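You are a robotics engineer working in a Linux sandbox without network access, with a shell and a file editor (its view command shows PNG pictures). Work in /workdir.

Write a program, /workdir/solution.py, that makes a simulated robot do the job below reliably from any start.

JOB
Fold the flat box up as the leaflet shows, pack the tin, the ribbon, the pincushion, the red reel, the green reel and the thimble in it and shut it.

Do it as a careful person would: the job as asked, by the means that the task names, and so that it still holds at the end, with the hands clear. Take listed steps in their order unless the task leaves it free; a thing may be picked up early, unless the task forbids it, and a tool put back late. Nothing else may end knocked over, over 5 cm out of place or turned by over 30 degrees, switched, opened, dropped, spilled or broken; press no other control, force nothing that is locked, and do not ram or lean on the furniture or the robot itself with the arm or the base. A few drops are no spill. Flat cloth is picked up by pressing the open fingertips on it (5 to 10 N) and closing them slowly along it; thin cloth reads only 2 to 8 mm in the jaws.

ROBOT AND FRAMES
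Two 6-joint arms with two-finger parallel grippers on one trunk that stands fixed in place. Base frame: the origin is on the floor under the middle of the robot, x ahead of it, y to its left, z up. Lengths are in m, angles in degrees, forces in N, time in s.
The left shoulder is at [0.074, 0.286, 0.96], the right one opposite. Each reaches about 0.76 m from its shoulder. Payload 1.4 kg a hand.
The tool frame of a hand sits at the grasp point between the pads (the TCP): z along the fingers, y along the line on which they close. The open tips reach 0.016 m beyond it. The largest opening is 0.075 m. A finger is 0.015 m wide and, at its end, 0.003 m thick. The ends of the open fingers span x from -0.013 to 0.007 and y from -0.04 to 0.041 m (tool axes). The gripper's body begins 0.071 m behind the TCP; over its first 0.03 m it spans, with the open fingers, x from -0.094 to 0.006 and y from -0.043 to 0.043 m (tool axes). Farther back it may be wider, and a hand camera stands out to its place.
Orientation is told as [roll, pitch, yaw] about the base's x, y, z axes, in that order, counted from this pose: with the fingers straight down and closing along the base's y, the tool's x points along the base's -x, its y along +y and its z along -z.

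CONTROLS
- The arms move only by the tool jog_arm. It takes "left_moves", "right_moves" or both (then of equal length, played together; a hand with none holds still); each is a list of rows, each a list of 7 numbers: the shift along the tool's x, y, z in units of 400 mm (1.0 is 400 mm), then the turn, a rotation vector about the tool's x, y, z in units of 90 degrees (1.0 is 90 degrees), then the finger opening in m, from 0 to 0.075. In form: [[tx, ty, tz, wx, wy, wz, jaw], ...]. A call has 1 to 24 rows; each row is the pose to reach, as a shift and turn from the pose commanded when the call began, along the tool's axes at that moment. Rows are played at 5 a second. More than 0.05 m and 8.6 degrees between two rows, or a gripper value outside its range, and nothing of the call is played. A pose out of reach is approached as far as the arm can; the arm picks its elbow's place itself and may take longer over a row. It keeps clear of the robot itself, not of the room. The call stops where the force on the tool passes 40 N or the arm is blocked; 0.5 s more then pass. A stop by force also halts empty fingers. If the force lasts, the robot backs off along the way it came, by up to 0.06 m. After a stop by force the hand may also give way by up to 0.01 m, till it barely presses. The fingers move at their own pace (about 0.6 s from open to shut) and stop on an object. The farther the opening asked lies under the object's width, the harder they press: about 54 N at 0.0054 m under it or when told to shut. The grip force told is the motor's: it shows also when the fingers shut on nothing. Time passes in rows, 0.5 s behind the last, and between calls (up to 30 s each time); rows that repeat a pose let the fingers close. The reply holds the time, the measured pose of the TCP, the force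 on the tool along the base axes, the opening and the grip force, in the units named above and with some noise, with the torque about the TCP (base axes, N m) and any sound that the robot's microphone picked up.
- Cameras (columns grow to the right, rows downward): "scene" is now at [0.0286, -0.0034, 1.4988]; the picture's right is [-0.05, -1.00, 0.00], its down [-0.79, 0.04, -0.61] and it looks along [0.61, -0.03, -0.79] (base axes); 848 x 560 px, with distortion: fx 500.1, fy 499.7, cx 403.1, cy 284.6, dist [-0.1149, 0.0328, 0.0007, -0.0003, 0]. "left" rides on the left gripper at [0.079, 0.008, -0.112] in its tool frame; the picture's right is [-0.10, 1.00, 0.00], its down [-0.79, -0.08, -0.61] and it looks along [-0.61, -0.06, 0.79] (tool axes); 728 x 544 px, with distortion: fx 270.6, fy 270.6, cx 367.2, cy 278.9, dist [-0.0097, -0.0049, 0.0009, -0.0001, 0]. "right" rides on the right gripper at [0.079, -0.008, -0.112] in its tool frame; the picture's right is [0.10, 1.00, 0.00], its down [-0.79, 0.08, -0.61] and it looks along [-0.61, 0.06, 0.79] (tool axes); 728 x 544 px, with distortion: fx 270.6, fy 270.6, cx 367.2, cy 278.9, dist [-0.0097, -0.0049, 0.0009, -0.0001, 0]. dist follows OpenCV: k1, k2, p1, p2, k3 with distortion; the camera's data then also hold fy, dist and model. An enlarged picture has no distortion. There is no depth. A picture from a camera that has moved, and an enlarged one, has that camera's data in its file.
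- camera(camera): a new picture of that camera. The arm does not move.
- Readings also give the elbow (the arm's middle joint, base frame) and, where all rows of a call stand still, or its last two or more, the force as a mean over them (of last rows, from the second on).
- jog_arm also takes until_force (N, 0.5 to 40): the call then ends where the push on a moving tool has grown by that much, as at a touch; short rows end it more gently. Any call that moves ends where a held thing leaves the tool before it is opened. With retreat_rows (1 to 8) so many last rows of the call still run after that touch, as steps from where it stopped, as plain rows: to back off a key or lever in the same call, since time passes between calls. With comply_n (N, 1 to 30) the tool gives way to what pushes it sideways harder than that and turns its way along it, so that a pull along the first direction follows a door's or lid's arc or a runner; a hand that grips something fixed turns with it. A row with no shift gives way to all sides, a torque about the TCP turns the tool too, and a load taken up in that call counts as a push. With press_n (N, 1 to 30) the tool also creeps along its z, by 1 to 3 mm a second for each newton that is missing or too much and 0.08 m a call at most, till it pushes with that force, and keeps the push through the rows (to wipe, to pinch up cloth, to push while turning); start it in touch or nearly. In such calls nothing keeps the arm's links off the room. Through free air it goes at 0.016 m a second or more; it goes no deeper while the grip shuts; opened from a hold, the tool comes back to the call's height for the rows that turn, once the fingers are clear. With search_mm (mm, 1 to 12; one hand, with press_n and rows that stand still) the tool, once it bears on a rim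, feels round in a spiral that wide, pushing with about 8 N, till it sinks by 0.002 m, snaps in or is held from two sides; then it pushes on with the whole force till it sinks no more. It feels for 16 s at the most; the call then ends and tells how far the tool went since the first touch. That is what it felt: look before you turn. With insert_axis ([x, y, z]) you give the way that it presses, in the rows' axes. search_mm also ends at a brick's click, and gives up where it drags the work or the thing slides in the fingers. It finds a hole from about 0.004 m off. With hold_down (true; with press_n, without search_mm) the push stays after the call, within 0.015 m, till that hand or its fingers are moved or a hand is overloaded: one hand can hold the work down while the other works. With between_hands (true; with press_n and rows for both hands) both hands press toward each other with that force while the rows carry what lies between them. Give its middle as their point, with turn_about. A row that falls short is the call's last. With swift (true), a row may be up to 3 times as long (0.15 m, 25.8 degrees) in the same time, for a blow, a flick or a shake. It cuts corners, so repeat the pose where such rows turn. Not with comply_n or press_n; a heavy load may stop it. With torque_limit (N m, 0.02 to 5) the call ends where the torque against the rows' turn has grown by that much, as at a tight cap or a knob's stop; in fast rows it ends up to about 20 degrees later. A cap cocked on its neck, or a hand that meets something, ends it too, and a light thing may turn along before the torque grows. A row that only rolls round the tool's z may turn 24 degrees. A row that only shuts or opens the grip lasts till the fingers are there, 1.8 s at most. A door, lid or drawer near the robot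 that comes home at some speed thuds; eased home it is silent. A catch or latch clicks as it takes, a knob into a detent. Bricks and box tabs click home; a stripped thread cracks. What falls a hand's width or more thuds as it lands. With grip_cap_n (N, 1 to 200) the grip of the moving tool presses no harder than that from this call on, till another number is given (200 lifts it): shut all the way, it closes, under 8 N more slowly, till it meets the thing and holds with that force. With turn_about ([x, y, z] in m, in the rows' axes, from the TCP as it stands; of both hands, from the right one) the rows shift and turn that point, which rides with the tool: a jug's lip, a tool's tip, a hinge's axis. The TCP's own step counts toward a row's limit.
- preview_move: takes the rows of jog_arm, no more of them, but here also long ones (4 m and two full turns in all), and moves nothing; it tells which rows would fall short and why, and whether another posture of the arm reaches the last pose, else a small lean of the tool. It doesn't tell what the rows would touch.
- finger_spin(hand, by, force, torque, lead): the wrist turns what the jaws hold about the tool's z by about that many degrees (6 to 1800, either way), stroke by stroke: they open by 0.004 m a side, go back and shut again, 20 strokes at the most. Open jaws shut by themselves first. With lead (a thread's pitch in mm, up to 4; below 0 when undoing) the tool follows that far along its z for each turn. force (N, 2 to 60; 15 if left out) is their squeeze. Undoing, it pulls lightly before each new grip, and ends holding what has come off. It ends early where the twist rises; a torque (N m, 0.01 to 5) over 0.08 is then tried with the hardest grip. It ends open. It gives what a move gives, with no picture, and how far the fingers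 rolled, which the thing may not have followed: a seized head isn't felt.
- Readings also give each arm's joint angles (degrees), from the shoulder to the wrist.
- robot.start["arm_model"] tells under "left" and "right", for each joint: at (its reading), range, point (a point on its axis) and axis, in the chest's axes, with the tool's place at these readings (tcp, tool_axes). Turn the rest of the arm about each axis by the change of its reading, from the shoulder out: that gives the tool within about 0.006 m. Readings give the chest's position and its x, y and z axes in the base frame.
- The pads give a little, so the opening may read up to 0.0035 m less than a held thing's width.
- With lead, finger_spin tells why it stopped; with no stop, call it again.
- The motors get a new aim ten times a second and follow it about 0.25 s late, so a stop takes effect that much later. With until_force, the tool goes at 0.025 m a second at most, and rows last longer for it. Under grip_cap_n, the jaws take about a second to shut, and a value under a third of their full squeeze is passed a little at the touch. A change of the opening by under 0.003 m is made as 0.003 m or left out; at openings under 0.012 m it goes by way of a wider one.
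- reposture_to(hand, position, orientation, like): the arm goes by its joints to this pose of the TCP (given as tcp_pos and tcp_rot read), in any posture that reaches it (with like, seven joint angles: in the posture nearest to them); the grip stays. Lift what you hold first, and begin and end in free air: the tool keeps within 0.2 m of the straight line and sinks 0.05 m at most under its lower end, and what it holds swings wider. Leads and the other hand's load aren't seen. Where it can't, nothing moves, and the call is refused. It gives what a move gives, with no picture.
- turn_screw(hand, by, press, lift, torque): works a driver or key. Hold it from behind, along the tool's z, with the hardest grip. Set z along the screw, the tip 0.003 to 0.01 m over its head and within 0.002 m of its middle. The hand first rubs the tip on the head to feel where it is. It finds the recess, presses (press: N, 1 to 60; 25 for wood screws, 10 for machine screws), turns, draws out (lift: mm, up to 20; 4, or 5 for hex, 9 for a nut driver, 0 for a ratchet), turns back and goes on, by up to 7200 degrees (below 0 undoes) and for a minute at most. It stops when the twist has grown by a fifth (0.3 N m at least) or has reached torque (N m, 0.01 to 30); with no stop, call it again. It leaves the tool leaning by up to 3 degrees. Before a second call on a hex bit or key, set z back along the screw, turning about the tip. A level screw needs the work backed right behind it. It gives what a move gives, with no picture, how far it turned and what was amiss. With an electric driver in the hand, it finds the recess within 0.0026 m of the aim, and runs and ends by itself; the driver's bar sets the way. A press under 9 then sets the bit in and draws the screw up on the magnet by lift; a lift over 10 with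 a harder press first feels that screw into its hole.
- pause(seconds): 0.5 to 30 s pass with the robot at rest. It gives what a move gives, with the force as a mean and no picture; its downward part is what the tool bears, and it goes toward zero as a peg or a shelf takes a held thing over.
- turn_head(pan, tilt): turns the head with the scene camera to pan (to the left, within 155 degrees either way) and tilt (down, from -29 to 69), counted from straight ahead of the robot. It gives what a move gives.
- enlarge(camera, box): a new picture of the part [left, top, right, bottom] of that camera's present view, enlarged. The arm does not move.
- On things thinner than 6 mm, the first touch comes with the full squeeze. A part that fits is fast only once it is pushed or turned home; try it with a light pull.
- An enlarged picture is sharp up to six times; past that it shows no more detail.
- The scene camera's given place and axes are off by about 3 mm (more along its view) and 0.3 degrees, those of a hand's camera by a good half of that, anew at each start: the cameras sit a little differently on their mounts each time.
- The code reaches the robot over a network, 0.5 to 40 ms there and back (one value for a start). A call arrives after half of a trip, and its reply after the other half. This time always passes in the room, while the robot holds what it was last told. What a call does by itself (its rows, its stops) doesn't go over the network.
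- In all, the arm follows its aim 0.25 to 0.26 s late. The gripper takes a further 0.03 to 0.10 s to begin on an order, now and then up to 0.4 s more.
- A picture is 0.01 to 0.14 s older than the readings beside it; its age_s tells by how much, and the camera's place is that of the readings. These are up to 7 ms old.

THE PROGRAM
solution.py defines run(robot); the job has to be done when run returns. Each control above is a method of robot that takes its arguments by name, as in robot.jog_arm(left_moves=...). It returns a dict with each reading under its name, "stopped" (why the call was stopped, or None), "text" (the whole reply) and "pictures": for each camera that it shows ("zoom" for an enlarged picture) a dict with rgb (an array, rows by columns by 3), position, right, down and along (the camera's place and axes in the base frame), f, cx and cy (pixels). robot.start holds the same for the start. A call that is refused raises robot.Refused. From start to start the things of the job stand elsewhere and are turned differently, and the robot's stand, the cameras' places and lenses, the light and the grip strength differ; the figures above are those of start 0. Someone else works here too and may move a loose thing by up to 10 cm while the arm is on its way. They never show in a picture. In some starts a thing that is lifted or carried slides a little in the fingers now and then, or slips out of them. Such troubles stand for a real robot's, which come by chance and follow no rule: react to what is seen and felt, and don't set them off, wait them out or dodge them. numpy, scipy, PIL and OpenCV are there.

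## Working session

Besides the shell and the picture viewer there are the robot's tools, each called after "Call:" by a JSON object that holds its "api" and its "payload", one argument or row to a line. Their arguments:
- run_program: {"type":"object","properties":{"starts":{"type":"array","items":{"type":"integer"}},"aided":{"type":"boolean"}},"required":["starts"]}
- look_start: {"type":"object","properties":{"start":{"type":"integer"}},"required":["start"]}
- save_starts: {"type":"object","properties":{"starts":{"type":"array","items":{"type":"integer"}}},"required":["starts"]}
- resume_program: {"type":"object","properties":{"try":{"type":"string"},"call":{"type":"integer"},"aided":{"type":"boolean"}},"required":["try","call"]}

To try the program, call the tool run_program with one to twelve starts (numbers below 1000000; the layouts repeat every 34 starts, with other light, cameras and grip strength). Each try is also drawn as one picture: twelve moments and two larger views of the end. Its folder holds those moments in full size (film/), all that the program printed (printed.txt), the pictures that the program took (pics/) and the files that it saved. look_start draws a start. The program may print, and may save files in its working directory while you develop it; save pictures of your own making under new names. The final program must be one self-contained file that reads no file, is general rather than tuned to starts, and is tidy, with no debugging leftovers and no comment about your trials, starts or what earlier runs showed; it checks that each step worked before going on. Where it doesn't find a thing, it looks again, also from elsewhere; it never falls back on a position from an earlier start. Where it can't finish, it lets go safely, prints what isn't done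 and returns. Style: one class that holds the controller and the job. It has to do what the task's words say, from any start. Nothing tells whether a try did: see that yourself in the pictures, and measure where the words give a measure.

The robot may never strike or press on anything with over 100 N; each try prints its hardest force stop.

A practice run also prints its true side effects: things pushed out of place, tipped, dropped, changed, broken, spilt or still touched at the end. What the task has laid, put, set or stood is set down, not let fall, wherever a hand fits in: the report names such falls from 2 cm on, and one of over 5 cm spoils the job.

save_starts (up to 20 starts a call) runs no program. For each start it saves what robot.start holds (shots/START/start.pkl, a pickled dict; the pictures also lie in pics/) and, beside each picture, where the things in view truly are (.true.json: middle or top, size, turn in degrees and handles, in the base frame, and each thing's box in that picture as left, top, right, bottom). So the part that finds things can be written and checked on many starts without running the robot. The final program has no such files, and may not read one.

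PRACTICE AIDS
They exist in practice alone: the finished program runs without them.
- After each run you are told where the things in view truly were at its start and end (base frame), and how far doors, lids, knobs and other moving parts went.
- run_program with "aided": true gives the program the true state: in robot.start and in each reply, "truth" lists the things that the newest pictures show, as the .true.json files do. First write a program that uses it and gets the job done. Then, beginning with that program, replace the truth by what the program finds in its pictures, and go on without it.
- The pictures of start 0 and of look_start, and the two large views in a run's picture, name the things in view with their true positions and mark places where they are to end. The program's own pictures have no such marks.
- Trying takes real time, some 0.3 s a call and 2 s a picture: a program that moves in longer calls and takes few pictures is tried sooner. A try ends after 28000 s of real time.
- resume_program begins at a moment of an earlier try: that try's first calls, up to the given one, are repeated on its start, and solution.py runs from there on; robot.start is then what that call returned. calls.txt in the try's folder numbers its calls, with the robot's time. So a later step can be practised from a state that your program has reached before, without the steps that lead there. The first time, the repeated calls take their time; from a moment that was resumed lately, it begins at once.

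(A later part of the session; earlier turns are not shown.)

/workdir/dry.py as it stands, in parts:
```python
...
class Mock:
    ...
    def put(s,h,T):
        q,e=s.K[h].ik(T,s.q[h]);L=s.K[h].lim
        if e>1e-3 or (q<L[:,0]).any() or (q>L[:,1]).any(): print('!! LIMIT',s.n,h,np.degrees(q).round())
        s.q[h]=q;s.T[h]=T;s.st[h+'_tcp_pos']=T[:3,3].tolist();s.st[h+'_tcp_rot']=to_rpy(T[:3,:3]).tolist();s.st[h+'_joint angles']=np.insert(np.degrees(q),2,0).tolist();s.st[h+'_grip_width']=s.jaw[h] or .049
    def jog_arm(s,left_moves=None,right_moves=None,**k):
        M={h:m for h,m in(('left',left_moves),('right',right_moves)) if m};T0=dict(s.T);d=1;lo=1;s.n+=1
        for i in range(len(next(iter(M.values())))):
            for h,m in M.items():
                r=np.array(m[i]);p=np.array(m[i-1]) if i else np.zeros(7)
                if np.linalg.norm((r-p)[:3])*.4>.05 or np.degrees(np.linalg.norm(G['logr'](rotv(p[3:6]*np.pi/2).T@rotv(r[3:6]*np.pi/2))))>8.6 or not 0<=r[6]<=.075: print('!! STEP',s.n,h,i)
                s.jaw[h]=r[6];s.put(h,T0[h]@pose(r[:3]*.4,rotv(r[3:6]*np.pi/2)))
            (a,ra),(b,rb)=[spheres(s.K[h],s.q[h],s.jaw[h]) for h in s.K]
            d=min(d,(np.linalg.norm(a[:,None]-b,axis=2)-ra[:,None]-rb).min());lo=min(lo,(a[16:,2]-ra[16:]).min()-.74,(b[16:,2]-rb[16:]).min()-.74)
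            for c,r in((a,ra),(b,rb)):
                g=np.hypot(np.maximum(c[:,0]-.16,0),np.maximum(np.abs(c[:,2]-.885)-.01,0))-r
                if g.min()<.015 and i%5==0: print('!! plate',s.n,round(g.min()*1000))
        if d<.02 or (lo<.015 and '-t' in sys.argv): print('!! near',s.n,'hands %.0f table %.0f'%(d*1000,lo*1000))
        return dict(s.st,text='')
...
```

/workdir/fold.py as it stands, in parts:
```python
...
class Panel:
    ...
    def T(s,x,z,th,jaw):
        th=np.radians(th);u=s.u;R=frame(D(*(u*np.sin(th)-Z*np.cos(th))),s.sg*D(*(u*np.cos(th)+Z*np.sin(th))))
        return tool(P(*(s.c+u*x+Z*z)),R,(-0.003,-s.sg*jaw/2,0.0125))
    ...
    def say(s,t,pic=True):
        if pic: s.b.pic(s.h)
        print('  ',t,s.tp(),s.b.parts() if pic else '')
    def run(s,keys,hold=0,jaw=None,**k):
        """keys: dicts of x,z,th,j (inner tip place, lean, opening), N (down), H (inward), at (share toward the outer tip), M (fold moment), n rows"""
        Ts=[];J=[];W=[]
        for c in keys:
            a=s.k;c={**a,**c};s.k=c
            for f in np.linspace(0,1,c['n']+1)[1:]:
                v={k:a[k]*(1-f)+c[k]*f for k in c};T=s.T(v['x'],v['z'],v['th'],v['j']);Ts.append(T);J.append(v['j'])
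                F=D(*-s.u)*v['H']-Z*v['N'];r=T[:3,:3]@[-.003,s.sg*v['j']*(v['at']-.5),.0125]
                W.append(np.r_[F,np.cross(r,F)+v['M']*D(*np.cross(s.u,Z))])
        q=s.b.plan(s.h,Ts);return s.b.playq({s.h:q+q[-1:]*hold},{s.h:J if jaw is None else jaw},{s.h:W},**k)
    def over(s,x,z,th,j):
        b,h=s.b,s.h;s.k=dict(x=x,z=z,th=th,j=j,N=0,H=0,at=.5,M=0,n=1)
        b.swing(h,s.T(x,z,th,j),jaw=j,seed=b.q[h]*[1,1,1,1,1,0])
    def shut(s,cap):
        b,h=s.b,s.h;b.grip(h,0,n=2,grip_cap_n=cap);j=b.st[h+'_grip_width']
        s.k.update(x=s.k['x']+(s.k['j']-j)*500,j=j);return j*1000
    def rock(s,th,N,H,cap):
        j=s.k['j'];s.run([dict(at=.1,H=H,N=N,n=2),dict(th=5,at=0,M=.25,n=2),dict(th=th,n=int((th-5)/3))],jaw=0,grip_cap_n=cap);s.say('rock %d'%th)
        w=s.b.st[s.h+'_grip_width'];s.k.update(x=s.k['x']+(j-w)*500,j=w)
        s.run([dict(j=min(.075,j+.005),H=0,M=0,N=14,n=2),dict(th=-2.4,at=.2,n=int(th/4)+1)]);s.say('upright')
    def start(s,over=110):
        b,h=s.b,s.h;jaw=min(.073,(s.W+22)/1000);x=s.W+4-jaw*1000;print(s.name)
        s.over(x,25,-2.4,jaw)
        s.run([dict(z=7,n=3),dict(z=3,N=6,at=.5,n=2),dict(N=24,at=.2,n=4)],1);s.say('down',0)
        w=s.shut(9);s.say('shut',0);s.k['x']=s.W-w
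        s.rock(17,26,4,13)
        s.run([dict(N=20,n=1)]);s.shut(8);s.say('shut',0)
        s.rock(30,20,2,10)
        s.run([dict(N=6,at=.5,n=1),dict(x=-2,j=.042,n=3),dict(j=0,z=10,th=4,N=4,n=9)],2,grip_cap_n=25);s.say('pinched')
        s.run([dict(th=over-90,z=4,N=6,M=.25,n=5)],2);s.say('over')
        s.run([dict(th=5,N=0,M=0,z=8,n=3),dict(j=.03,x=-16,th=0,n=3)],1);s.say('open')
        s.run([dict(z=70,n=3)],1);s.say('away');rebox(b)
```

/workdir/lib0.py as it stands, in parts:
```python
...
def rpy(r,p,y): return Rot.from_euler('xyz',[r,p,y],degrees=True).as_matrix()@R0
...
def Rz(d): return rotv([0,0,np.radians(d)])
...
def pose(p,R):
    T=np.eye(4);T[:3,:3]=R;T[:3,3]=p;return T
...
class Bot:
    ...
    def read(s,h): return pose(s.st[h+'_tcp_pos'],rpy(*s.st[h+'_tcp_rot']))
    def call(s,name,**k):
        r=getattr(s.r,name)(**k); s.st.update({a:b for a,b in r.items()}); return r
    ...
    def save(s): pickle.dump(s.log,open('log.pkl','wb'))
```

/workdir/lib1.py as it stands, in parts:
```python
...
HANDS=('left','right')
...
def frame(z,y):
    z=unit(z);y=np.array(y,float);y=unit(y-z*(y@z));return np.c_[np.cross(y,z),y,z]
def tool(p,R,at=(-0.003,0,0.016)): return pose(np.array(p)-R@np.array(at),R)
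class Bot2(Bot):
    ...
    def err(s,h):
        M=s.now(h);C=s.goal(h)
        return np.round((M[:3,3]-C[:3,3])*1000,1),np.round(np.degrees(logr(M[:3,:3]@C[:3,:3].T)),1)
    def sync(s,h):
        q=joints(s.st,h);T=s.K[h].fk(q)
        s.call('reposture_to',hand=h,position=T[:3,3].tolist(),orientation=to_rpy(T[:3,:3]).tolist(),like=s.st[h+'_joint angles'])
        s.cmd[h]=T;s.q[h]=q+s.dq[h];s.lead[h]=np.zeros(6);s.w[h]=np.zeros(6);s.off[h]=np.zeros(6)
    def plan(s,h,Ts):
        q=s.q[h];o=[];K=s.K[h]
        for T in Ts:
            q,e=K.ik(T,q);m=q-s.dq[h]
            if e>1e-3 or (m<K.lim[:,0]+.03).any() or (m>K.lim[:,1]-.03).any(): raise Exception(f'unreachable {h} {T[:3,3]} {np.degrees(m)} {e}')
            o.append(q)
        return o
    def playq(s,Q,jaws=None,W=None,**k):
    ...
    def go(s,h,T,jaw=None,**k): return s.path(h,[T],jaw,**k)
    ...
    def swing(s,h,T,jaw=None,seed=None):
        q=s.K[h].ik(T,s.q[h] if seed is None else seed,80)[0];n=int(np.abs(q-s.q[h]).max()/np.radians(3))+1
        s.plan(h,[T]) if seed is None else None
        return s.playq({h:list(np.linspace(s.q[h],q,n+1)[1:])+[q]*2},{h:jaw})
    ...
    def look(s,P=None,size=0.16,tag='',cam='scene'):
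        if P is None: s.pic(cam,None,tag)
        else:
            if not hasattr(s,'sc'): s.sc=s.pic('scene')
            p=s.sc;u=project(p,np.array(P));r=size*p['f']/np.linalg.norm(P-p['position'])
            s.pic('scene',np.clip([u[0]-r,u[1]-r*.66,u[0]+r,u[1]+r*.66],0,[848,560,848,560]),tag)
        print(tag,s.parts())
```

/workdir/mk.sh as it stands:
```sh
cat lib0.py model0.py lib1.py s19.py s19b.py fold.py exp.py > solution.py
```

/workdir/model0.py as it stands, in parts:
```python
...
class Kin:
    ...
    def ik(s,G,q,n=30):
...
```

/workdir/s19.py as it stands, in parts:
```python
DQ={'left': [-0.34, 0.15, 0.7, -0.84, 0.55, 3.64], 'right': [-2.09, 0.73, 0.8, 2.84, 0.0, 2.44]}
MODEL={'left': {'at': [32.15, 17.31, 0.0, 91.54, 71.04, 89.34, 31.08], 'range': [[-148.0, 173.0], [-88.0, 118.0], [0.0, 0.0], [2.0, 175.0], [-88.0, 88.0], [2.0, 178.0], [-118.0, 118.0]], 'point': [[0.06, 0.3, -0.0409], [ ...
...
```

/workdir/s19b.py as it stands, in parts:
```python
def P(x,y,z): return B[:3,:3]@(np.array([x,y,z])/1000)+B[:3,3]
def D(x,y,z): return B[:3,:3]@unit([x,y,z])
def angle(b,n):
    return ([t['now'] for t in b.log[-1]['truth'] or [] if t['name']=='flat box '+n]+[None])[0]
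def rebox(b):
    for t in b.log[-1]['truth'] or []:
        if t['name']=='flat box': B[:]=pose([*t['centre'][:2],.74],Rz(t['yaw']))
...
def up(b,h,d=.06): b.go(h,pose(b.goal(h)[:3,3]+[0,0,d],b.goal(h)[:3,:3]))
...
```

View /workdir/tmp/m1.png

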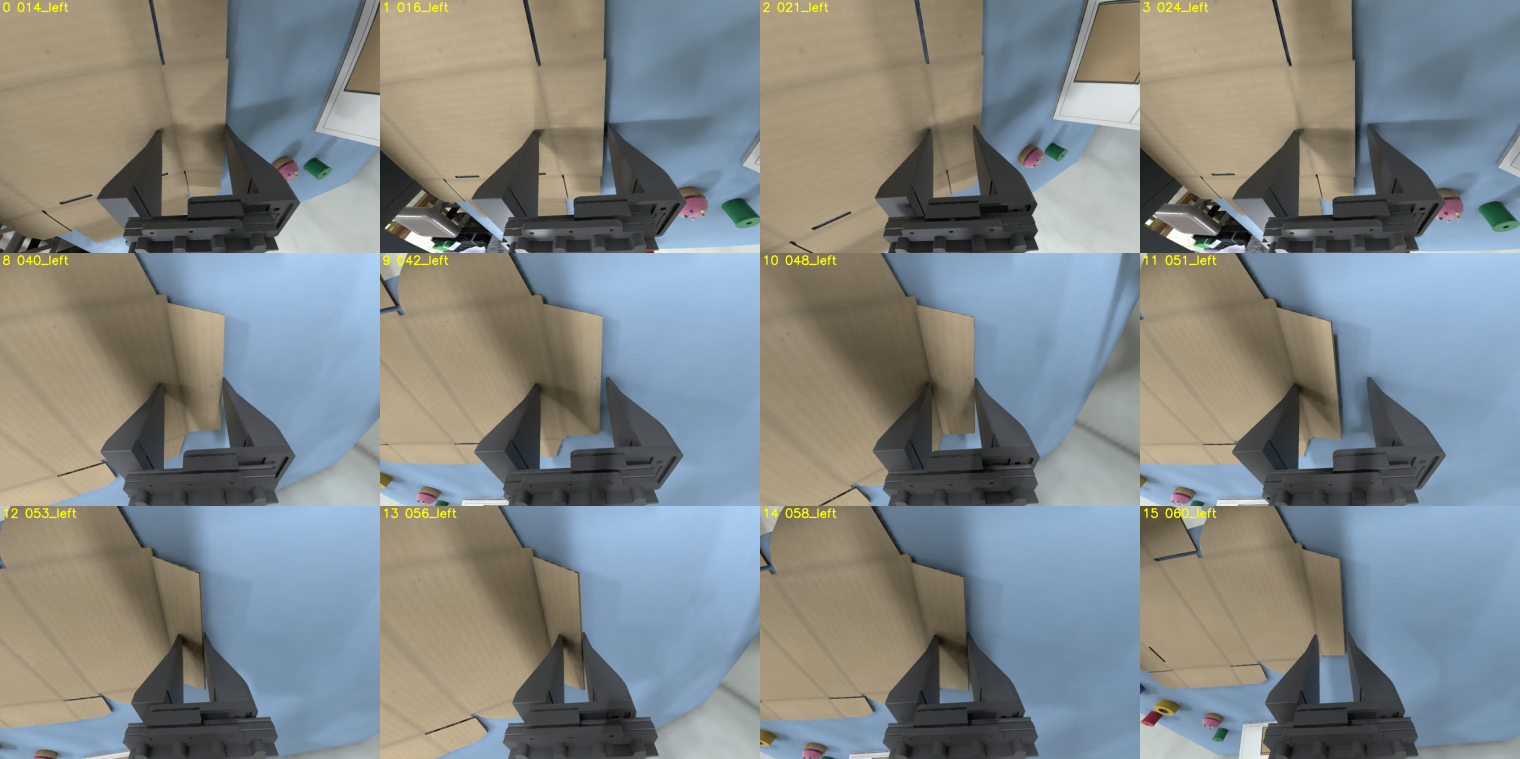

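```bash
cd /workdir
python3 - <<'EOF'
s=open('fold.py').read()
i=s.index("    def rock(s,th")
s=s[:i]+'''    def rock(s,th,N,H,cap):
        s.run([dict(at=.1,H=H,N=N,n=2),dict(th=5,at=0,M=.2,n=2),dict(th=th,M=.35,N=N*.75,n=int((th-5)/3))],jaw=0,grip_cap_n=cap);s.say('rock %d'%th)
        j=s.k['j']
        s.run([dict(j=min(.075,j+.006),H=0,M=0,N=12,n=2),dict(th=-2.4,at=.2,n=int(th/4)+1)]);s.say('upright')
    def start(s,rocks=2,overs=(20,)):
        b,h=s.b,s.h;jaw=(s.W+13)/1000;x=-9;print(s.name)
        s.over(x,25,-2.4,jaw)
        s.run([dict(z=7,n=3),dict(z=3,N=6,at=.5,n=2),dict(N=24,at=.2,n=4)],1);s.say('down',0)
        w=s.shut(9);s.say('shut',0);s.k['x']=s.W-w
        s.rock(33,26,5,12)
        for i in range(rocks-1):
            s.run([dict(N=20,n=1)]);s.shut(15);s.say('shut',0);s.k['x']=-1
            s.rock(35,20,4,16)
        s.run([dict(N=10,at=.5,n=1),dict(x=-1,j=(s.W-3)/1000,n=3),dict(j=0,z=s.W-22,th=0,N=3,M=.4,n=10)],2,grip_cap_n=200);s.say('pinched')
        if b.st[h+'_grip_width']>.008 or b.st[h+'_grip_width']<.0005: overs=()
        else:
            s.run([dict(j=.014,N=0,M=0,x=-5,n=2)],1);s.say('loose')
            s.run([dict(j=.024,x=-8,z=8,th=-8,n=6)],1);s.say('lower')
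        for o in overs:
            s.run([dict(j=0,x=-1.5,z=7,th=0,N=3,M=.2,n=5)],1)
            s.run([dict(th=o,x=-1.5-5*np.sin(np.radians(o)),z=5,N=6,M=.45,n=o//5+1)],2);s.say('over %d'%o);print('     ',b.st[h+'_moment'],b.err(h)[1])
            s.run([dict(th=o-25,x=-1.5,N=3,M=0,z=7,n=5),dict(j=.04,x=-10,th=0,N=0,n=4)],1);s.say('open')
        s.run([dict(j=.04,z=70,N=0,M=0,n=4)],1);s.say('away');rebox(b)
'''
open('fold.py','w').write(s)
EOF
cat > exp.py <<'EOF'
def run(robot):
  b=Bot2(robot,MODEL,DQ)
  try:
    for h in HANDS: b.sync(h)
    b.call('turn_head',pan=15,tilt=62)
    b.go('right',pose([0.28,-0.35,1.0],rpy(0,0,0)))
    h='left'
    Panel(b,h,'right side',(86.5,0),(1,0),53.5).start(2,(5,25,45))
    Panel(b,h,'lid flap',(0,243.1),(0,1),44.6).start(1,(30,))
    b.go(h,pose([0.3,0.4,1.0],rpy(0,0,0)));b.look(P(0,0,20),.25,'end')
  finally: b.save()
EOF
sh mk.sh && sed -i "s/s.jaw\[h\] or .049/s.jaw[h] or (.003 if s.cap>50 else .055)/; s/s.n=0$/s.n=0;s.cap=200/; s/d=1;lo=1;s.n+=1/d=1;lo=1;s.n+=1;s.cap=k.get('grip_cap_n',s.cap)/" dry.py && python3 dry.py
```

```text
Traceback (most recent call last):
  File "/workdir/dry.py", line 43, in <module>
    G['run'](Mock(G.get('START',19)));print('dry ok')
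    ~~~~~~~~^^^^^^^^^^^^^^^^^^^^^^^^^
  File "<string>", line 259, in run
  File "<string>", line 250, in start
  File "<string>", line 222, in run
  File "<string>", line 123, in plan
Exception: unreachable left [0.4453 0.095  0.7587] [ 30.169   78.562   30.3455  89.1059  80.624  -68.4112] 1.7934684416223414e-05
```

Call:
{"api": "run_program", "payload": {
  "starts": [19],
  "aided": true
}}

```text
start 19: the program crashed; ended at 52 s after 27 calls; force stops 0; side effects: kit box right side is still touched; picture: runs/025_start19/film.png
truly, at the start (base frame, m): flat box middle [0.356, 0.097, 0.741], turned -3.0 degrees; tin middle [0.455, -0.147, 0.75], turned -59.0 degrees; flat box inside top [0.356, 0.099, 0.743], turned -3.0 degrees; ribbon middle [0.536, -0.123, 0.75], turned -149.0 degrees; pincushion middle [0.611, -0.041, 0.754], turned -13.0 degrees; red reel middle [0.578, -0.215, 0.755], turned -128.0 degrees; green reel middle [0.695, -0.074, 0.755], turned -25.0 degrees; thimble middle [0.322, -0.168, 0.751], turned -140.0 degrees; flat box left side middle [0.243, 0.103, 0.741], turned to -0.0 degrees (shut 90.0, open 0.0); flat box back wall middle [0.361, 0.19, 0.741], turned to -0.0 degrees (shut 90.0, open 0.0); flat box left back ear middle [0.249, 0.196, 0.741], turned to 0.0 degrees (shut 90.0, open 0.0); flat box front wall middle [0.351, 0.004, 0.741], turned to -0.0 degrees (shut 90.0, open 0.0); flat box left front ear middle [0.238, 0.011, 0.741], turned to -0.0 degrees (shut 90.0, open 0.0); flat box wall top middle [0.349, -0.026, 0.741], turned to -0.0 degrees (shut 90.0, open 0.0); flat box right side middle [0.469, 0.091, 0.741], turned to -0.0 degrees (shut 90.0, open 0.0); flat box inner wall middle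 [0.347, -0.055, 0.741], turned to -0.0 degrees (shut 90.0, open 0.0)
truly, at the end (base frame, m): flat box middle [0.325, 0.099, 0.741], turned -5.0 degrees; tin middle [0.455, -0.147, 0.75], turned -59.0 degrees; flat box inside top [0.325, 0.101, 0.743], turned -5.0 degrees; ribbon middle [0.536, -0.123, 0.75], turned -149.0 degrees; pincushion middle [0.611, -0.041, 0.754], turned -13.0 degrees; red reel middle [0.578, -0.215, 0.755], turned -128.0 degrees; green reel middle [0.695, -0.074, 0.755], turned -25.0 degrees; thimble middle [0.322, -0.168, 0.751], turned -140.0 degrees; flat box right side middle [0.423, 0.091, 0.766], turned to 64.8 degrees (shut 90.0, open 0.0); flat box right back ear middle [0.431, 0.183, 0.765], turned to 0.0 degrees (shut 90.0, open 0.0); flat box right front ear middle [0.414, -0.001, 0.765], turned to 0.0 degrees (shut 90.0, open 0.0); flat box back wall middle [0.333, 0.192, 0.742], turned to 0.0 degrees (shut 90.0, open 0.0); flat box front wall middle [0.317, 0.006, 0.742], turned to 0.1 degrees (shut 90.0, open 0.0); flat box wall top middle [0.314, -0.023, 0.742], turned to -0.0 degrees (shut 90.0, open 0.0); flat box right lid wing middle [0.443, 0.274, 0.742], turned to 0.0 degrees (shut 90.0, open 0.0); flat box inner wall middle [0.312, -0.053, 0.742], turned to -0.0 degrees (shut 90.0, open 0.0)
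truly, parts that move: flat box left side turns from 90 (shut) to 0 (open) degrees: -0 at the start, -0 to -0 on the way, -0 at the end; flat box back wall turns from 90 (shut) to 0 (open) degrees: -0 at the start, -0 to -0 on the way, 0 at the end; flat box left back ear turns from 90 (shut) to 0 (open) degrees: 0 at the start, 0 to 0 on the way, 0 at the end; flat box front wall turns from 90 (shut) to 0 (open) degrees: -0 at the start, -0 to 0.1 on the way, 0.1 at the end; flat box left front ear turns from 90 (shut) to 0 (open) degrees: -0 at the start, -0 to -0 on the way, -0 at the end; flat box wall top turns from 90 (shut) to 0 (open) degrees: -0 at the start, -0 to -0 on the way, -0 at the end; flat box right side turns from 90 (shut) to 0 (open) degrees: -0 at the start, -0 to 89.9 on the way, 64.8 at the end; flat box inner wall turns from 90 (shut) to 0 (open) degrees: -0 at the start, -0 to -0 on the way, -0 at the end
right side
   down -12,-0.9 54,-4.5 w66.6 g0 fz28 
   shut -9,-1.1 54,-4.1 w62.1 g10 fz27 
   rock 33 -14,0.2 18,18.6 w36.8 g0 fz16 {'right side': 10.0, 'box': ([0.356, 0.097, 0.741], -3.0, 0)}
   upright -5,0.8 63,-0.7 w68.2 g0 fz12 {'right side': 10.0, 'box': ([0.355, 0.097, 0.741], -3.0, 0)}
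   shut -5,-0.3 52,-3.0 w56.3 g15 fz22 
   rock 35 -9,1.6 33,28.0 w49.0 g13 fz14 {'right side': 45.9, 'box': ([0.354, 0.097, 0.741], -3.0, 0)}
   upright -0,0.7 61,-1.6 w61.8 g0 fz13 {'right side': 15.3, 'box': ([0.354, 0.097, 0.742], -3.0, 0)}
   pinched 1,39.8 3,39.8 w1.9 g58 fz6 {'right side': 89.9, 'box': ([0.357, 0.097, 0.741], -3.0, 0)}
   loose -4,31.9 11,32.0 w14.4 g0 fz1 {'right side': 43.5, 'box': ([0.327, 0.101, 0.742], -7.0, 0)}
   lower -6,13.0 19,10.0 w24.6 g0 fz3 {'right side': 22.9, 'box': ([0.327, 0.101, 0.742], -7.0, 0)}
   over 5 -13,36.4 -6,36.9 w7.7 g37 fz19 {'right side': 64.8, 'box': ([0.325, 0.099, 0.741], -5.0, 0)}
      [-0.38, 0.79, -0.24] [ 0.3  1.4 -0.6]
Traceback (most recent call last):
  File "solution.py", line 259, in run
    Panel(b,h,'right side',(86.5,0),(1,0),53.5).start(2,(5,25,45))
    ~~~~~~~~~~~~~~~~~~~~~~~~~~~~~~~~~~~~~~~~~~~~~~~~~^^^^^^^^^^^^^
  File "solution.py", line 250, in start
    s.run([dict(th=o-25,x=-1.5,N=3,M=0,z=7,n=5),dict(j=.04,x=-10,th=0,N=0,n=4)],1);s.say('open')
    ~~~~~^^^^^^^^^^^^^^^^^^^^^^^^^^^^^^^^^^^^^^^^^^^^^^^^^^^^^^^^^^^^^^^^^^^^^^^^^
  File "solution.py", line 222, in run
    q=s.b.plan(s.h,Ts);return s.b.playq({s.h:q+q[-1:]*hold},{s.h:J if jaw is None else jaw},{s.h:W},**k)
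  File "solution.py", line 123, in plan
    if e>1e-3 or (m<K.lim[:,0]+.03).any() or (m>K.lim[:,1]-.03).any(): raise Exception(f'unreachable {h} {T[:3,3]} {np.degrees(m)} {e}')
                                                                       ^^^^^^^^^^^^^^^^^^^^^^^^^^^^^^^^^^^^^^^^^^^^^^^^^^^^^^^^^^^^^^^^^
Exception: unreachable left [0.4453 0.095  0.7587] [ 30.169   78.562   30.3455  89.1059  80.624  -68.4112] 1.7934684413120326e-05
```

```bash
cd /workdir && cat > pp.sh <<'EOF'
d=$(ls -d runs/* | tail -1); sed "s/'box': (\[\([^]]*\)\], /[\1] /; s/[{}']//g; s/right /R/g; s/left /L/g; s/0\.74[12]//" $d/printed.txt | head -${1:-60} | cut -c1-170
EOF
sh pp.sh 18
```

```text
Rside
   down -12,-0.9 54,-4.5 w66.6 g0 fz28 
   shut -9,-1.1 54,-4.1 w62.1 g10 fz27 
   rock 33 -14,0.2 18,18.6 w36.8 g0 fz16 Rside: 10.0, [0.356, 0.097, ] -3.0, 0)
   upR-5,0.8 63,-0.7 w68.2 g0 fz12 Rside: 10.0, [0.355, 0.097, ] -3.0, 0)
   shut -5,-0.3 52,-3.0 w56.3 g15 fz22 
   rock 35 -9,1.6 33,28.0 w49.0 g13 fz14 Rside: 45.9, [0.354, 0.097, ] -3.0, 0)
   upR-0,0.7 61,-1.6 w61.8 g0 fz13 Rside: 15.3, [0.354, 0.097, ] -3.0, 0)
   pinched 1,39.8 3,39.8 w1.9 g58 fz6 Rside: 89.9, [0.357, 0.097, ] -3.0, 0)
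   loose -4,31.9 11,32.0 w14.4 g0 fz1 Rside: 43.5, [0.327, 0.101, ] -7.0, 0)
   lower -6,13.0 19,10.0 w24.6 g0 fz3 Rside: 22.9, [0.327, 0.101, ] -7.0, 0)
   over 5 -13,36.4 -6,36.9 w7.7 g37 fz19 Rside: 64.8, [0.325, 0.099, ] -5.0, 0)
      [-0.38, 0.79, -0.24] [ 0.3  1.4 -0.6]
Traceback (most recent call last):
```

```bash
cd /workdir
python3 - <<'EOF'
s=open('fold.py').read()
s=s.replace("T=s.T(v['x'],v['z'],v['th'],v['j'])","t=np.radians(v['th']);T=s.T(v['x']-v['r']*np.sin(t),v['z']+v['r']*np.cos(t),v['th'],v['j'])").replace("at=.5,M=0,n=1)","at=.5,M=0,n=1,r=0)")
i=s.index("    def start(s,rocks")
s=s[:i]+'''    def start(s,rocks=2):
        b,h=s.b,s.h;jaw=(s.W+13)/1000;x=-9;print(s.name)
        s.over(x,25,-2.4,jaw)
        s.run([dict(z=7,n=3),dict(z=3,N=6,at=.5,n=2),dict(N=24,at=.2,n=4)],1)
        w=s.shut(9);s.k['x']=s.W-w
        s.rock(28,26,5,12)
        for i in range(rocks-1):
            s.run([dict(N=20,n=1)]);s.shut(15);s.k['x']=-1
            s.rock(35,20,4,16)
    def scissor(s,a0):
        a0=np.radians(a0);r=max(4,s.W*(1-np.sin(a0))-4)
        s.run([dict(N=10,at=.5,n=1),dict(x=-1.5,j=(s.W*np.cos(a0))/1000,n=3),dict(j=0,z=1.5,r=r,th=0,N=3,M=.4,n=10)],2,grip_cap_n=200);s.say('pinched')
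    def again(s):
        a=angle(s.b,s.name) or 30;j=min(.075,s.W*np.cos(np.radians(a))/1000+.018)
        s.over(-8,70,-2,j);s.run([dict(z=7,n=5),dict(z=3,x=-4,N=4,n=2)]);s.scissor(a)
    def to(s,o,wait=0):
        if o>90: s.run([dict(th=o-90,N=5,M=.6,n=(o-90)//5+1)],2)
        if wait: s.b.call('pause',seconds=wait)
        s.say('at %d %ds'%(o,wait));print('     ',s.b.st[s.h+'_moment'],s.b.st[s.h+'_contact_force'],s.b.err(s.h)[1])
        s.run([dict(th=0,N=1,M=.1,n=(o-90)//6+1),dict(j=.06,x=-8,N=0,M=0,n=5),dict(z=70,r=0,n=4)],1);s.say('away')
        s.b.call('pause',seconds=5);s.say('later');rebox(s.b)
'''
open('fold.py','w').write(s)
EOF
cat > exp.py <<'EOF'
def run(robot):
  b=Bot2(robot,MODEL,DQ)
  try:
    for h in HANDS: b.sync(h)
    b.call('turn_head',pan=15,tilt=62)
    b.go('right',pose([0.28,-0.35,1.0],rpy(0,0,0)))
    h='left'
    p=Panel(b,h,'right side',(86.5,0),(1,0),53.5);p.start(2);p.scissor(angle(b,p.name) or 15);p.to(90)
    for o,w in ((90,0),(90,15),(115,0),(140,0)):
        p.again();p.to(o,w)
  finally: b.save()
EOF
sh mk.sh && python3 dry.py
```

```text
dry ok
```

Call:
{"api": "run_program", "payload": {
  "starts": [19],
  "aided": true
}}

```text
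start 19: the program ran to its end; ended at 137 s after 64 calls; force stops 0; side effects: kit box on the floor; kit box right side is still touched; picture: runs/026_start19/film.png
truly, at the start (base frame, m): flat box middle [0.356, 0.097, 0.741], turned -3.0 degrees; tin middle [0.455, -0.147, 0.75], turned -59.0 degrees; flat box inside top [0.356, 0.099, 0.743], turned -3.0 degrees; ribbon middle [0.536, -0.123, 0.75], turned -149.0 degrees; pincushion middle [0.611, -0.041, 0.754], turned -13.0 degrees; red reel middle [0.578, -0.215, 0.755], turned -128.0 degrees; green reel middle [0.695, -0.074, 0.755], turned -25.0 degrees; thimble middle [0.322, -0.168, 0.751], turned -140.0 degrees; flat box left side middle [0.243, 0.103, 0.741], turned to -0.0 degrees (shut 90.0, open 0.0); flat box back wall middle [0.361, 0.19, 0.741], turned to -0.0 degrees (shut 90.0, open 0.0); flat box left back ear middle [0.249, 0.196, 0.741], turned to 0.0 degrees (shut 90.0, open 0.0); flat box front wall middle [0.351, 0.004, 0.741], turned to -0.0 degrees (shut 90.0, open 0.0); flat box left front ear middle [0.238, 0.011, 0.741], turned to -0.0 degrees (shut 90.0, open 0.0); flat box wall top middle [0.349, -0.026, 0.741], turned to -0.0 degrees (shut 90.0, open 0.0); flat box right side middle [0.469, 0.091, 0.741], turned to -0.0 degrees (shut 90.0, open 0.0); flat box inner wall middle [0.347, -0.055, 0.741], turned to -0.0 degrees (shut 90.0, open 0.0)
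truly, at the end (base frame, m): flat box middle [0.088, 0.244, 0.074], turned -113.0 degrees; tin middle [0.455, -0.147, 0.75], turned -59.0 degrees; flat box inside top [0.086, 0.244, 0.072], turned -113.0 degrees; ribbon middle [0.536, -0.123, 0.75], turned -149.0 degrees; pincushion middle [0.611, -0.041, 0.754], turned -13.0 degrees; red reel middle [0.578, -0.215, 0.755], turned -128.0 degrees; green reel middle [0.695, -0.074, 0.755], turned -25.0 degrees; thimble middle [0.322, -0.168, 0.751], turned -140.0 degrees; leaflet middle [0.745, 0.236, 0.873], turned -88.0 degrees
truly, parts that move: flat box left side turns from 90 (shut) to 0 (open) degrees: -0 at the start, -0 to -0 on the way, -0 at the end; flat box back wall turns from 90 (shut) to 0 (open) degrees: -0 at the start, -0 to -0 on the way, -0 at the end; flat box left back ear turns from 90 (shut) to 0 (open) degrees: 0 at the start, 0 to 0 on the way, 0 at the end; flat box front wall turns from 90 (shut) to 0 (open) degrees: -0 at the start, -0 to 0.1 on the way, 0 at the end; flat box left front ear turns from 90 (shut) to 0 (open) degrees: -0 at the start, -0 to -0 on the way, -0 at the end; flat box wall top turns from 90 (shut) to 0 (open) degrees: -0 at the start, -0 to -0 on the way, -0 at the end; flat box right side turns from 90 (shut) to 0 (open) degrees: -0 at the start, -0 to 6.6 on the way, 3.9 at the end; flat box inner wall turns from 90 (shut) to 0 (open) degrees: -0 at the start, -0 to -0 on the way, -0 at the end
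1], -3.0, 0)}
   rock 35 -8,2.6 18,18.4 w30.4 g0 fz11 {'right side': 4.8, 'box': ([0.355, 0.097, 0.741], -3.0, 0)}
   upright -1,0.8 63,-1.9 w64.6 g0 fz12 {'right side': 4.8, 'box': ([0.355, 0.097, 0.741], -3.0, 0)}
   pinched 8,36.0 8,36.0 w0.0 g45 fz-1 {'right side': 3.9, 'box': ([0.336, 0.102, 0.742], -4.0, 0)}
   at 90 0s 8,36.0 8,36.0 w0.0 g45 fz-1 {'right side': 3.9, 'box': ([0.336, 0.102, 0.742], -4.0, 0)}
      [-0.06, 0.02, -0.11] [6.8, -2.8, -1.2] [-0.2 -1.5 -0.1]
   away -11,64.6 50,64.0 w60.2 g0 fz-3 {'right side': 3.9, 'box': ([0.336, 0.102, 0.742], -4.0, 0)}
   later -10,65.6 50,65.0 w60.2 g0 fz-2 {'right side': 3.9, 'box': ([0.336, 0.102, 0.742], -4.0, 0)}
   pinched 7,38.2 7,38.2 w0.0 g45 fz-1 {'right side': 3.8, 'box': ([0.305, 0.105, 0.742], -5.0, 0)}
   at 90 0s 7,38.2 7,38.2 w0.0 g45 fz-1 {'right side': 3.8, 'box': ([0.305, 0.105, 0.742], -5.0, 0)}
      [-0.03, -0.01, -0.08] [5.3, -3.6, -1.2] [-0.3 -1.7 -0. ]
   away -9,65.1 51,64.5 w60.2 g0 fz-3 {'right side': 3.8, 'box': ([0.305, 0.105, 0.742], -5.0, 0)}
   later -8,66.3 52,65.9 w60.2 g0 fz-2 {'right side': 3.8, 'box': ([0.305, 0.105, 0.742], -5.0, 0)}
   pinched 3,40.2 3,40.2 w0.0 g43 fz-1 {'right side': 3.9, 'box': ([0.272, 0.11, 0.742], -6.0, 0)}
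   at 90 15s 2,40.9 2,40.9 w0.0 g42 fz-2 {'right side': 3.9, 'box': ([0.272, 0.11, 0.742], -6.0, 0)}
      [-0.14, -0.02, -0.04] [2.7, -1.1, -1.6] [ 0.  -1.  -0.1]
   away -10,66.7 49,66.4 w59.5 g0 fz-3 {'right side': 3.9, 'box': ([0.272, 0.11, 0.742], -6.0, 0)}
   later -10,67.6 50,67.5 w59.5 g0 fz-3 {'right side': 3.9, 'box': ([0.272, 0.11, 0.742], -6.0, 0)}
   pinched 3,40.9 3,40.9 w0.0 g45 fz-2 {'right side': 3.8, 'box': ([0.242, 0.115, 0.742], -7.0, 0)}
   at 115 0s -26,35.4 -26,35.4 w0.0 g45 fz-2 {'right side': 3.8, 'box': ([0.242, 0.115, 0.742], -7.0, 0)}
      [0.01, 0.09, -0.08] [2.5, -2.2, -2.4] [0.2 0.7 0.4]
   away -12,67.3 49,66.5 w60.5 g0 fz-3 {'right side': 3.8, 'box': ([0.242, 0.115, 0.742], -7.0, 0)}
   later -11,68.2 50,67.7 w60.5 g0 fz-2 {'right side': 3.8, 'box': ([0.242, 0.115, 0.742], -7.0, 0)}
   pinched 4,42.8 4,42.8 w0.0 g44 fz-2 {'right side': 6.6, 'box': ([0.225, 0.121, 0.738], -5.0, 19)}
   at 140 0s -41,27.8 -41,27.8 w0.0 g44 fz5 {'right side': 6.4, 'box': ([0.211, 0.124, 0.732], -6.0, 21)}
      [0.1, 0.07, -0.01] [-0.5, -0.7, 4.9] [2.5 8.8 0.4]
   away 1,66.3 60,58.3 w60.2 g0 fz-2 {'box': ([0.15, 0.126, 0.298], -150.0, 107)}
   later 1,67.2 61,59.3 w60.2 g0 fz-3 {'box': ([0.088, 0.244, 0.074], -113.0, 149)}
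```

```bash
cd /workdir && sh pp.sh 16
```

```text
Rside
   rock 28 -15,0.3 12,12.5 w29.8 g0 fz17 [0.356, 0.097, ] -3.0, 0)
   upR-6,0.7 62,-1.2 w68.5 g0 fz12 [0.356, 0.097, ] -3.0, 0)
   rock 35 -8,2.6 18,18.4 w30.4 g0 fz11 Rside: 4.8, [0.355, 0.097, ] -3.0, 0)
   upR-1,0.8 63,-1.9 w64.6 g0 fz12 Rside: 4.8, [0.355, 0.097, ] -3.0, 0)
   pinched 8,36.0 8,36.0 w0.0 g45 fz-1 Rside: 3.9, [0.336, 0.102, ] -4.0, 0)
   at 90 0s 8,36.0 8,36.0 w0.0 g45 fz-1 Rside: 3.9, [0.336, 0.102, ] -4.0, 0)
      [-0.06, 0.02, -0.11] [6.8, -2.8, -1.2] [-0.2 -1.5 -0.1]
   away -11,64.6 50,64.0 w60.2 g0 fz-3 Rside: 3.9, [0.336, 0.102, ] -4.0, 0)
   later -10,65.6 50,65.0 w60.2 g0 fz-2 Rside: 3.9, [0.336, 0.102, ] -4.0, 0)
   pinched 7,38.2 7,38.2 w0.0 g45 fz-1 Rside: 3.8, [0.305, 0.105, ] -5.0, 0)
   at 90 0s 7,38.2 7,38.2 w0.0 g45 fz-1 Rside: 3.8, [0.305, 0.105, ] -5.0, 0)
      [-0.03, -0.01, -0.08] [5.3, -3.6, -1.2] [-0.3 -1.7 -0. ]
   away -9,65.1 51,64.5 w60.2 g0 fz-3 Rside: 3.8, [0.305, 0.105, ] -5.0, 0)
   later -8,66.3 52,65.9 w60.2 g0 fz-2 Rside: 3.8, [0.305, 0.105, ] -5.0, 0)
   pinched 3,40.2 3,40.2 w0.0 g43 fz-1 Rside: 3.9, [0.272, 0.11, ] -6.0, 0)
```

```bash
cd /workdir
cat >> fold.py <<'EOF'
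    def slit(s,top=45,back=18):
        b,h=s.b,s.h;print(s.name,'by ear');s.over(-4,25,-2,.063)
        s.run([dict(z=7,n=3),dict(z=3,N=5,n=2),dict(N=12,at=.3,n=2)],1)
        w=s.shut(30);s.say('shut',0);assert 43<w<50
        s.k['x']=3.5;s.run([dict(x=0,z=1.5,N=4,at=0,o=3.5,n=2),dict(th=10,M=.3,n=3),dict(th=top,M=.4,n=int(top/4))],1,jaw=0);s.say('top')
        s.run([dict(th=back,M=0,N=2,n=7)],1,jaw=0);s.say('back')
        s.run([dict(j=.054,o=4.5,N=0,n=2),dict(th=0,j=.058,n=5),dict(z=60,o=0,n=6)],1);s.say('out')
def hold(b,h,x,y,lean,N=12):
    R=frame(D(*lean,-1.0),D(*np.cross([*lean,0],Z)));R=min((R,R@Rz(180)),key=lambda R:abs(b.K[h].ik(tool(P(x,y,50),R),b.q[h]*[1,1,1,1,1,0],80)[0][5]))
    at=(-.003,0,.0125);b.swing(h,tool(P(x,y,70),R,at),jaw=0.04,seed=b.q[h]*[1,1,1,1,1,0]);b.go(h,tool(P(x,y,8),R,at),hold=0)
    q=b.plan(h,[tool(P(x,y,3),R,at)]*4);F=-Z*N;b.playq({h:q},None,{h:[np.r_[F,np.cross(R@at,F)]*f for f in(.2,.5,.8,1)]})
def unhold(b,h):
    b.playq({h:[b.q[h]]*2},None,{h:[b.w[h]*.5,b.w[h]*0]});up(b,h,.1)
EOF
sed -i "s/T=s.T(v\['x'\]-v\['r'\]\*np.sin(t),v\['z'\]+v\['r'\]\*np.cos(t),/T=s.T(v['x']-v['r']*np.sin(t)+v['o']*np.cos(t),v['z']+v['r']*np.cos(t)+v['o']*np.sin(t),/; s/n=1,r=0)/n=1,r=0,o=0)/; s/2,grip_cap_n=200);s.say('pinched')/2,grip_cap_n=200);s.say('pinched');assert .0005<s.b.st[s.h+'_grip_width']<.01/" fold.py
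sed -i "s/s.cap>50 else .055/s.cap>50 else .046/" dry.py
cat > exp.py <<'EOF'
def run(robot):
  b=Bot2(robot,MODEL,DQ)
  try:
    for h in HANDS: b.sync(h)
    b.call('turn_head',pan=15,tilt=62)
    b.go('left',pose([0.36,0.3,0.92],rpy(0,0,0)),jaw=0.075)
    hold(b,'right',-30,-160,(0.2,.4))
    h='left'
    Panel(b,h,'right side',(86.5,95),(1,0),53.5).slit()
    p=Panel(b,h,'right side',(86.5,20),(1,0),53.5)
    for o,w in ((90,0),(90,15),(115,0),(140,0)):
        p.again();p.to(o,w)
  except AssertionError: print('failed')
  finally: b.save()
EOF
sh mk.sh && python3 dry.py
```

```text
!! near 29 hands 16 table 16
!! near 30 hands 13 table 40
dry ok
```

Call:
{"api": "run_program", "payload": {
  "starts": [19],
  "aided": true
}}

```text
start 19: the program ran to its end; ended at 120 s after 57 calls; force stops 0; side effects: kit box inner is still touched; picture: runs/027_start19/film.png
truly, at the start (base frame, m): flat box middle [0.356, 0.097, 0.741], turned -3.0 degrees; tin middle [0.455, -0.147, 0.75], turned -59.0 degrees; flat box inside top [0.356, 0.099, 0.743], turned -3.0 degrees; ribbon middle [0.536, -0.123, 0.75], turned -149.0 degrees; pincushion middle [0.611, -0.041, 0.754], turned -13.0 degrees; red reel middle [0.578, -0.215, 0.755], turned -128.0 degrees; green reel middle [0.695, -0.074, 0.755], turned -25.0 degrees; thimble middle [0.322, -0.168, 0.751], turned -140.0 degrees; flat box left side middle [0.243, 0.103, 0.741], turned to -0.0 degrees (shut 90.0, open 0.0); flat box back wall middle [0.361, 0.19, 0.741], turned to -0.0 degrees (shut 90.0, open 0.0); flat box left back ear middle [0.249, 0.196, 0.741], turned to 0.0 degrees (shut 90.0, open 0.0); flat box front wall middle [0.351, 0.004, 0.741], turned to -0.0 degrees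 (shut 90.0, open 0.0); flat box left front ear middle [0.238, 0.011, 0.741], turned to -0.0 degrees (shut 90.0, open 0.0); flat box wall top middle [0.349, -0.026, 0.741], turned to -0.0 degrees (shut 90.0, open 0.0); flat box right side middle [0.469, 0.091, 0.741], turned to -0.0 degrees (shut 90.0, open 0.0); flat box inner wall middle [0.347, -0.055, 0.741], turned to -0.0 degrees (shut 90.0, open 0.0)
truly, at the end (base frame, m): flat box middle [0.351, 0.104, 0.742], turned -1.0 degrees; tin middle [0.455, -0.147, 0.75], turned -59.0 degrees; flat box inside top [0.351, 0.105, 0.743], turned -1.0 degrees; ribbon middle [0.536, -0.123, 0.75], turned -149.0 degrees; pincushion middle [0.611, -0.041, 0.754], turned -13.0 degrees; red reel middle [0.578, -0.215, 0.755], turned -128.0 degrees; green reel middle [0.695, -0.074, 0.755], turned -25.0 degrees; thimble middle [0.322, -0.168, 0.751], turned -140.0 degrees; flat box inner wall middle [0.348, -0.049, 0.741], turned to 0.2 degrees (shut 90.0, open 0.0); flat box right side middle [0.447, 0.101, 0.767], turned to 69.8 degrees (shut 90.0, open 0.0); flat box wall top middle [0.349, -0.02, 0.741], turned to -0.1 degrees (shut 90.0, open 0.0); flat box front wall middle [0.349, 0.01, 0.742], turned to -0.0 degrees (shut 90.0, open 0.0); flat box right back ear middle [0.45, 0.194, 0.766], turned to -1.3 degrees (shut 90.0, open 0.0); flat box left front ear middle [0.236, 0.014, 0.743], turned to 0.9 degrees (shut 90.0, open 0.0); flat box right front ear middle [0.445, 0.009, 0.766], turned to -1.3 degrees (shut 90.0, open 0.0); flat box back wall middle [0.353, 0.197, 0.742], turned to 0.0 degrees (shut 90.0, open 0.0)
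truly, parts that move: flat box left side turns from 90 (shut) to 0 (open) degrees: -0 at the start, -0 to -0 on the way, 0 at the end; flat box back wall turns from 90 (shut) to 0 (open) degrees: -0 at the start, -3.8 to 0.7 on the way, 0 at the end; flat box left back ear turns from 90 (shut) to 0 (open) degrees: 0 at the start, 0 to 0 on the way, 0 at the end; flat box front wall turns from 90 (shut) to 0 (open) degrees: -0 at the start, -1.7 to 2 on the way, -0 at the end; flat box left front ear turns from 90 (shut) to 0 (open) degrees: -0 at the start, -0 to 1.8 on the way, 0.9 at the end; flat box wall top turns from 90 (shut) to 0 (open) degrees: -0 at the start, -0.2 to 6 on the way, -0.1 at the end; flat box right side turns from 90 (shut) to 0 (open) degrees: -0 at the start, -0.1 to 131 on the way, 69.8 at the end; flat box inner wall turns from 90 (shut) to 0 (open) degrees: -0 at the start, -0 to 6.6 on the way, 0.2 at the end
right side by ear
   shut 3,-0.6 50,-2.5 w46.4 g28 fz15 
   top -0,4.0 33,36.7 w46.4 g28 fz10 {'right back ear': -2.7, 'right side': 45.1, 'box': ([0.356, 0.098, 0.742], -3.0, 0)}
   back 4,2.3 48,17.0 w46.4 g28 fz3 {'right back ear': -4.0, 'right side': 18.5, 'box': ([0.357, 0.097, 0.743], -3.0, 1)}
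   out 3,53.6 60,53.7 w57.3 g0 fz-4 {'right back ear': -1.6, 'inner wall': 6.6, 'wall top': 6.0, 'front wall': 2.0, 'right side': 19.2, 'left front ear': 1.8, 'back wall': -3.8, 'box': ([0.356, 0.094, 0.771], -3.0, 15)}
   pinched 3,35.0 9,35.1 w6.1 g11 fz4 {'right side': 79.3, 'box': ([0.354, 0.099, 0.742], -2.0, 0)}
   at 90 0s 3,35.0 9,35.1 w6.1 g11 fz4 {'right side': 79.3, 'box': ([0.354, 0.099, 0.742], -2.0, 0)}
      [-0.06, 0.25, 0.04] [5.0, -2.9, 4.2] [-1.  -1.7  0.5]
   away -9,66.5 51,66.2 w60.2 g0 fz-2 {'right side': 38.9, 'box': ([0.354, 0.099, 0.742], -2.0, 0)}
   later -9,67.7 52,67.4 w60.2 g0 fz-2 {'right side': 38.9, 'box': ([0.354, 0.099, 0.742], -2.0, 0)}
   pinched -0,4.3 2,4.3 w2.2 g41 fz-3 {'right side': 89.1, 'box': ([0.354, 0.099, 0.742], -3.0, 0)}
   at 90 15s -0,5.0 2,5.0 w2.2 g41 fz-2 {'right side': 89.6, 'box': ([0.354, 0.099, 0.742], -2.0, 0)}
      [0.04, 0.19, -0.1] [5.0, -2.5, -1.9] [-0.  -0.5 -0.3]
   away -9,66.2 51,65.7 w60.2 g0 fz-2 {'right side': 51.8, 'box': ([0.354, 0.099, 0.742], -2.0, 0)}
   later -9,67.3 51,66.8 w60.2 g0 fz-2 {'right side': 51.8, 'box': ([0.354, 0.099, 0.742], -2.0, 0)}
   pinched -0,3.7 2,3.7 w2.2 g58 fz0 {'right side': 89.4, 'box': ([0.354, 0.099, 0.742], -2.0, 0)}
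   at 115 0s -11,8.4 -9,9.5 w2.9 g58 fz6 {'right side': 107.2, 'front wall': -1.7, 'box': ([0.347, 0.103, 0.744], 0.0, 1)}
      [0.31, 2.51, 0.58] [8.3, -3.6, 6.3] [-0.2  2.5  1.8]
   away -10,66.8 50,66.2 w60.2 g0 fz-2 {'right side': 57.5, 'box': ([0.35, 0.102, 0.742], -1.0, 0)}
   later -9,67.7 51,67.2 w60.2 g0 fz-3 {'right side': 57.5, 'box': ([0.35, 0.102, 0.742], -1.0, 0)}
   pinched -1,3.5 1,3.6 w2.2 g58 fz1 {'right side': 89.9, 'box': ([0.349, 0.102, 0.742], -1.0, 0)}
   at 140 0s -12,5.9 -8,9.6 w5.1 g58 fz24 {'right side': 131.0, 'box': ([0.347, 0.104, 0.742], 0.0, 0)}
      [0.25, 4.66, 1.81] [-1.7, -4.6, 23.7] [0.5 2.1 1.3]
   away -10,65.3 49,64.9 w59.8 g0 fz-1 {'right side': 69.8, 'box': ([0.351, 0.104, 0.742], -1.0, 0)}
   later -10,66.5 50,66.2 w59.8 g0 fz-1 {'right side': 69.8, 'box': ([0.351, 0.104, 0.742], -1.0, 0)}
```

```bash
cd /workdir && sh pp.sh 14
```

```text
Rside by ear
   shut 3,-0.6 50,-2.5 w46.4 g28 fz15 
   top -0,4.0 33,36.7 w46.4 g28 fz10 Rback ear: -2.7, Rside: 45.1, [0.356, 0.098, ] -3.0, 0)
   back 4,2.3 48,17.0 w46.4 g28 fz3 Rback ear: -4.0, Rside: 18.5, [0.357, 0.097, 0.743] -3.0, 1)
   out 3,53.6 60,53.7 w57.3 g0 fz-4 Rback ear: -1.6, inner wall: 6.6, wall top: 6.0, front wall: 2.0, Rside: 19.2, Lfront ear: 1.8, back wall: -3.8, [0.356, 0.094, 0.771]
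   pinched 3,35.0 9,35.1 w6.1 g11 fz4 Rside: 79.3, [0.354, 0.099, ] -2.0, 0)
   at 90 0s 3,35.0 9,35.1 w6.1 g11 fz4 Rside: 79.3, [0.354, 0.099, ] -2.0, 0)
      [-0.06, 0.25, 0.04] [5.0, -2.9, 4.2] [-1.  -1.7  0.5]
   away -9,66.5 51,66.2 w60.2 g0 fz-2 Rside: 38.9, [0.354, 0.099, ] -2.0, 0)
   later -9,67.7 52,67.4 w60.2 g0 fz-2 Rside: 38.9, [0.354, 0.099, ] -2.0, 0)
   pinched -0,4.3 2,4.3 w2.2 g41 fz-3 Rside: 89.1, [0.354, 0.099, ] -3.0, 0)
   at 90 15s -0,5.0 2,5.0 w2.2 g41 fz-2 Rside: 89.6, [0.354, 0.099, ] -2.0, 0)
      [0.04, 0.19, -0.1] [5.0, -2.5, -1.9] [-0.  -0.5 -0.3]
   away -9,66.2 51,65.7 w60.2 g0 fz-2 Rside: 51.8, [0.354, 0.099, ] -2.0, 0)
```

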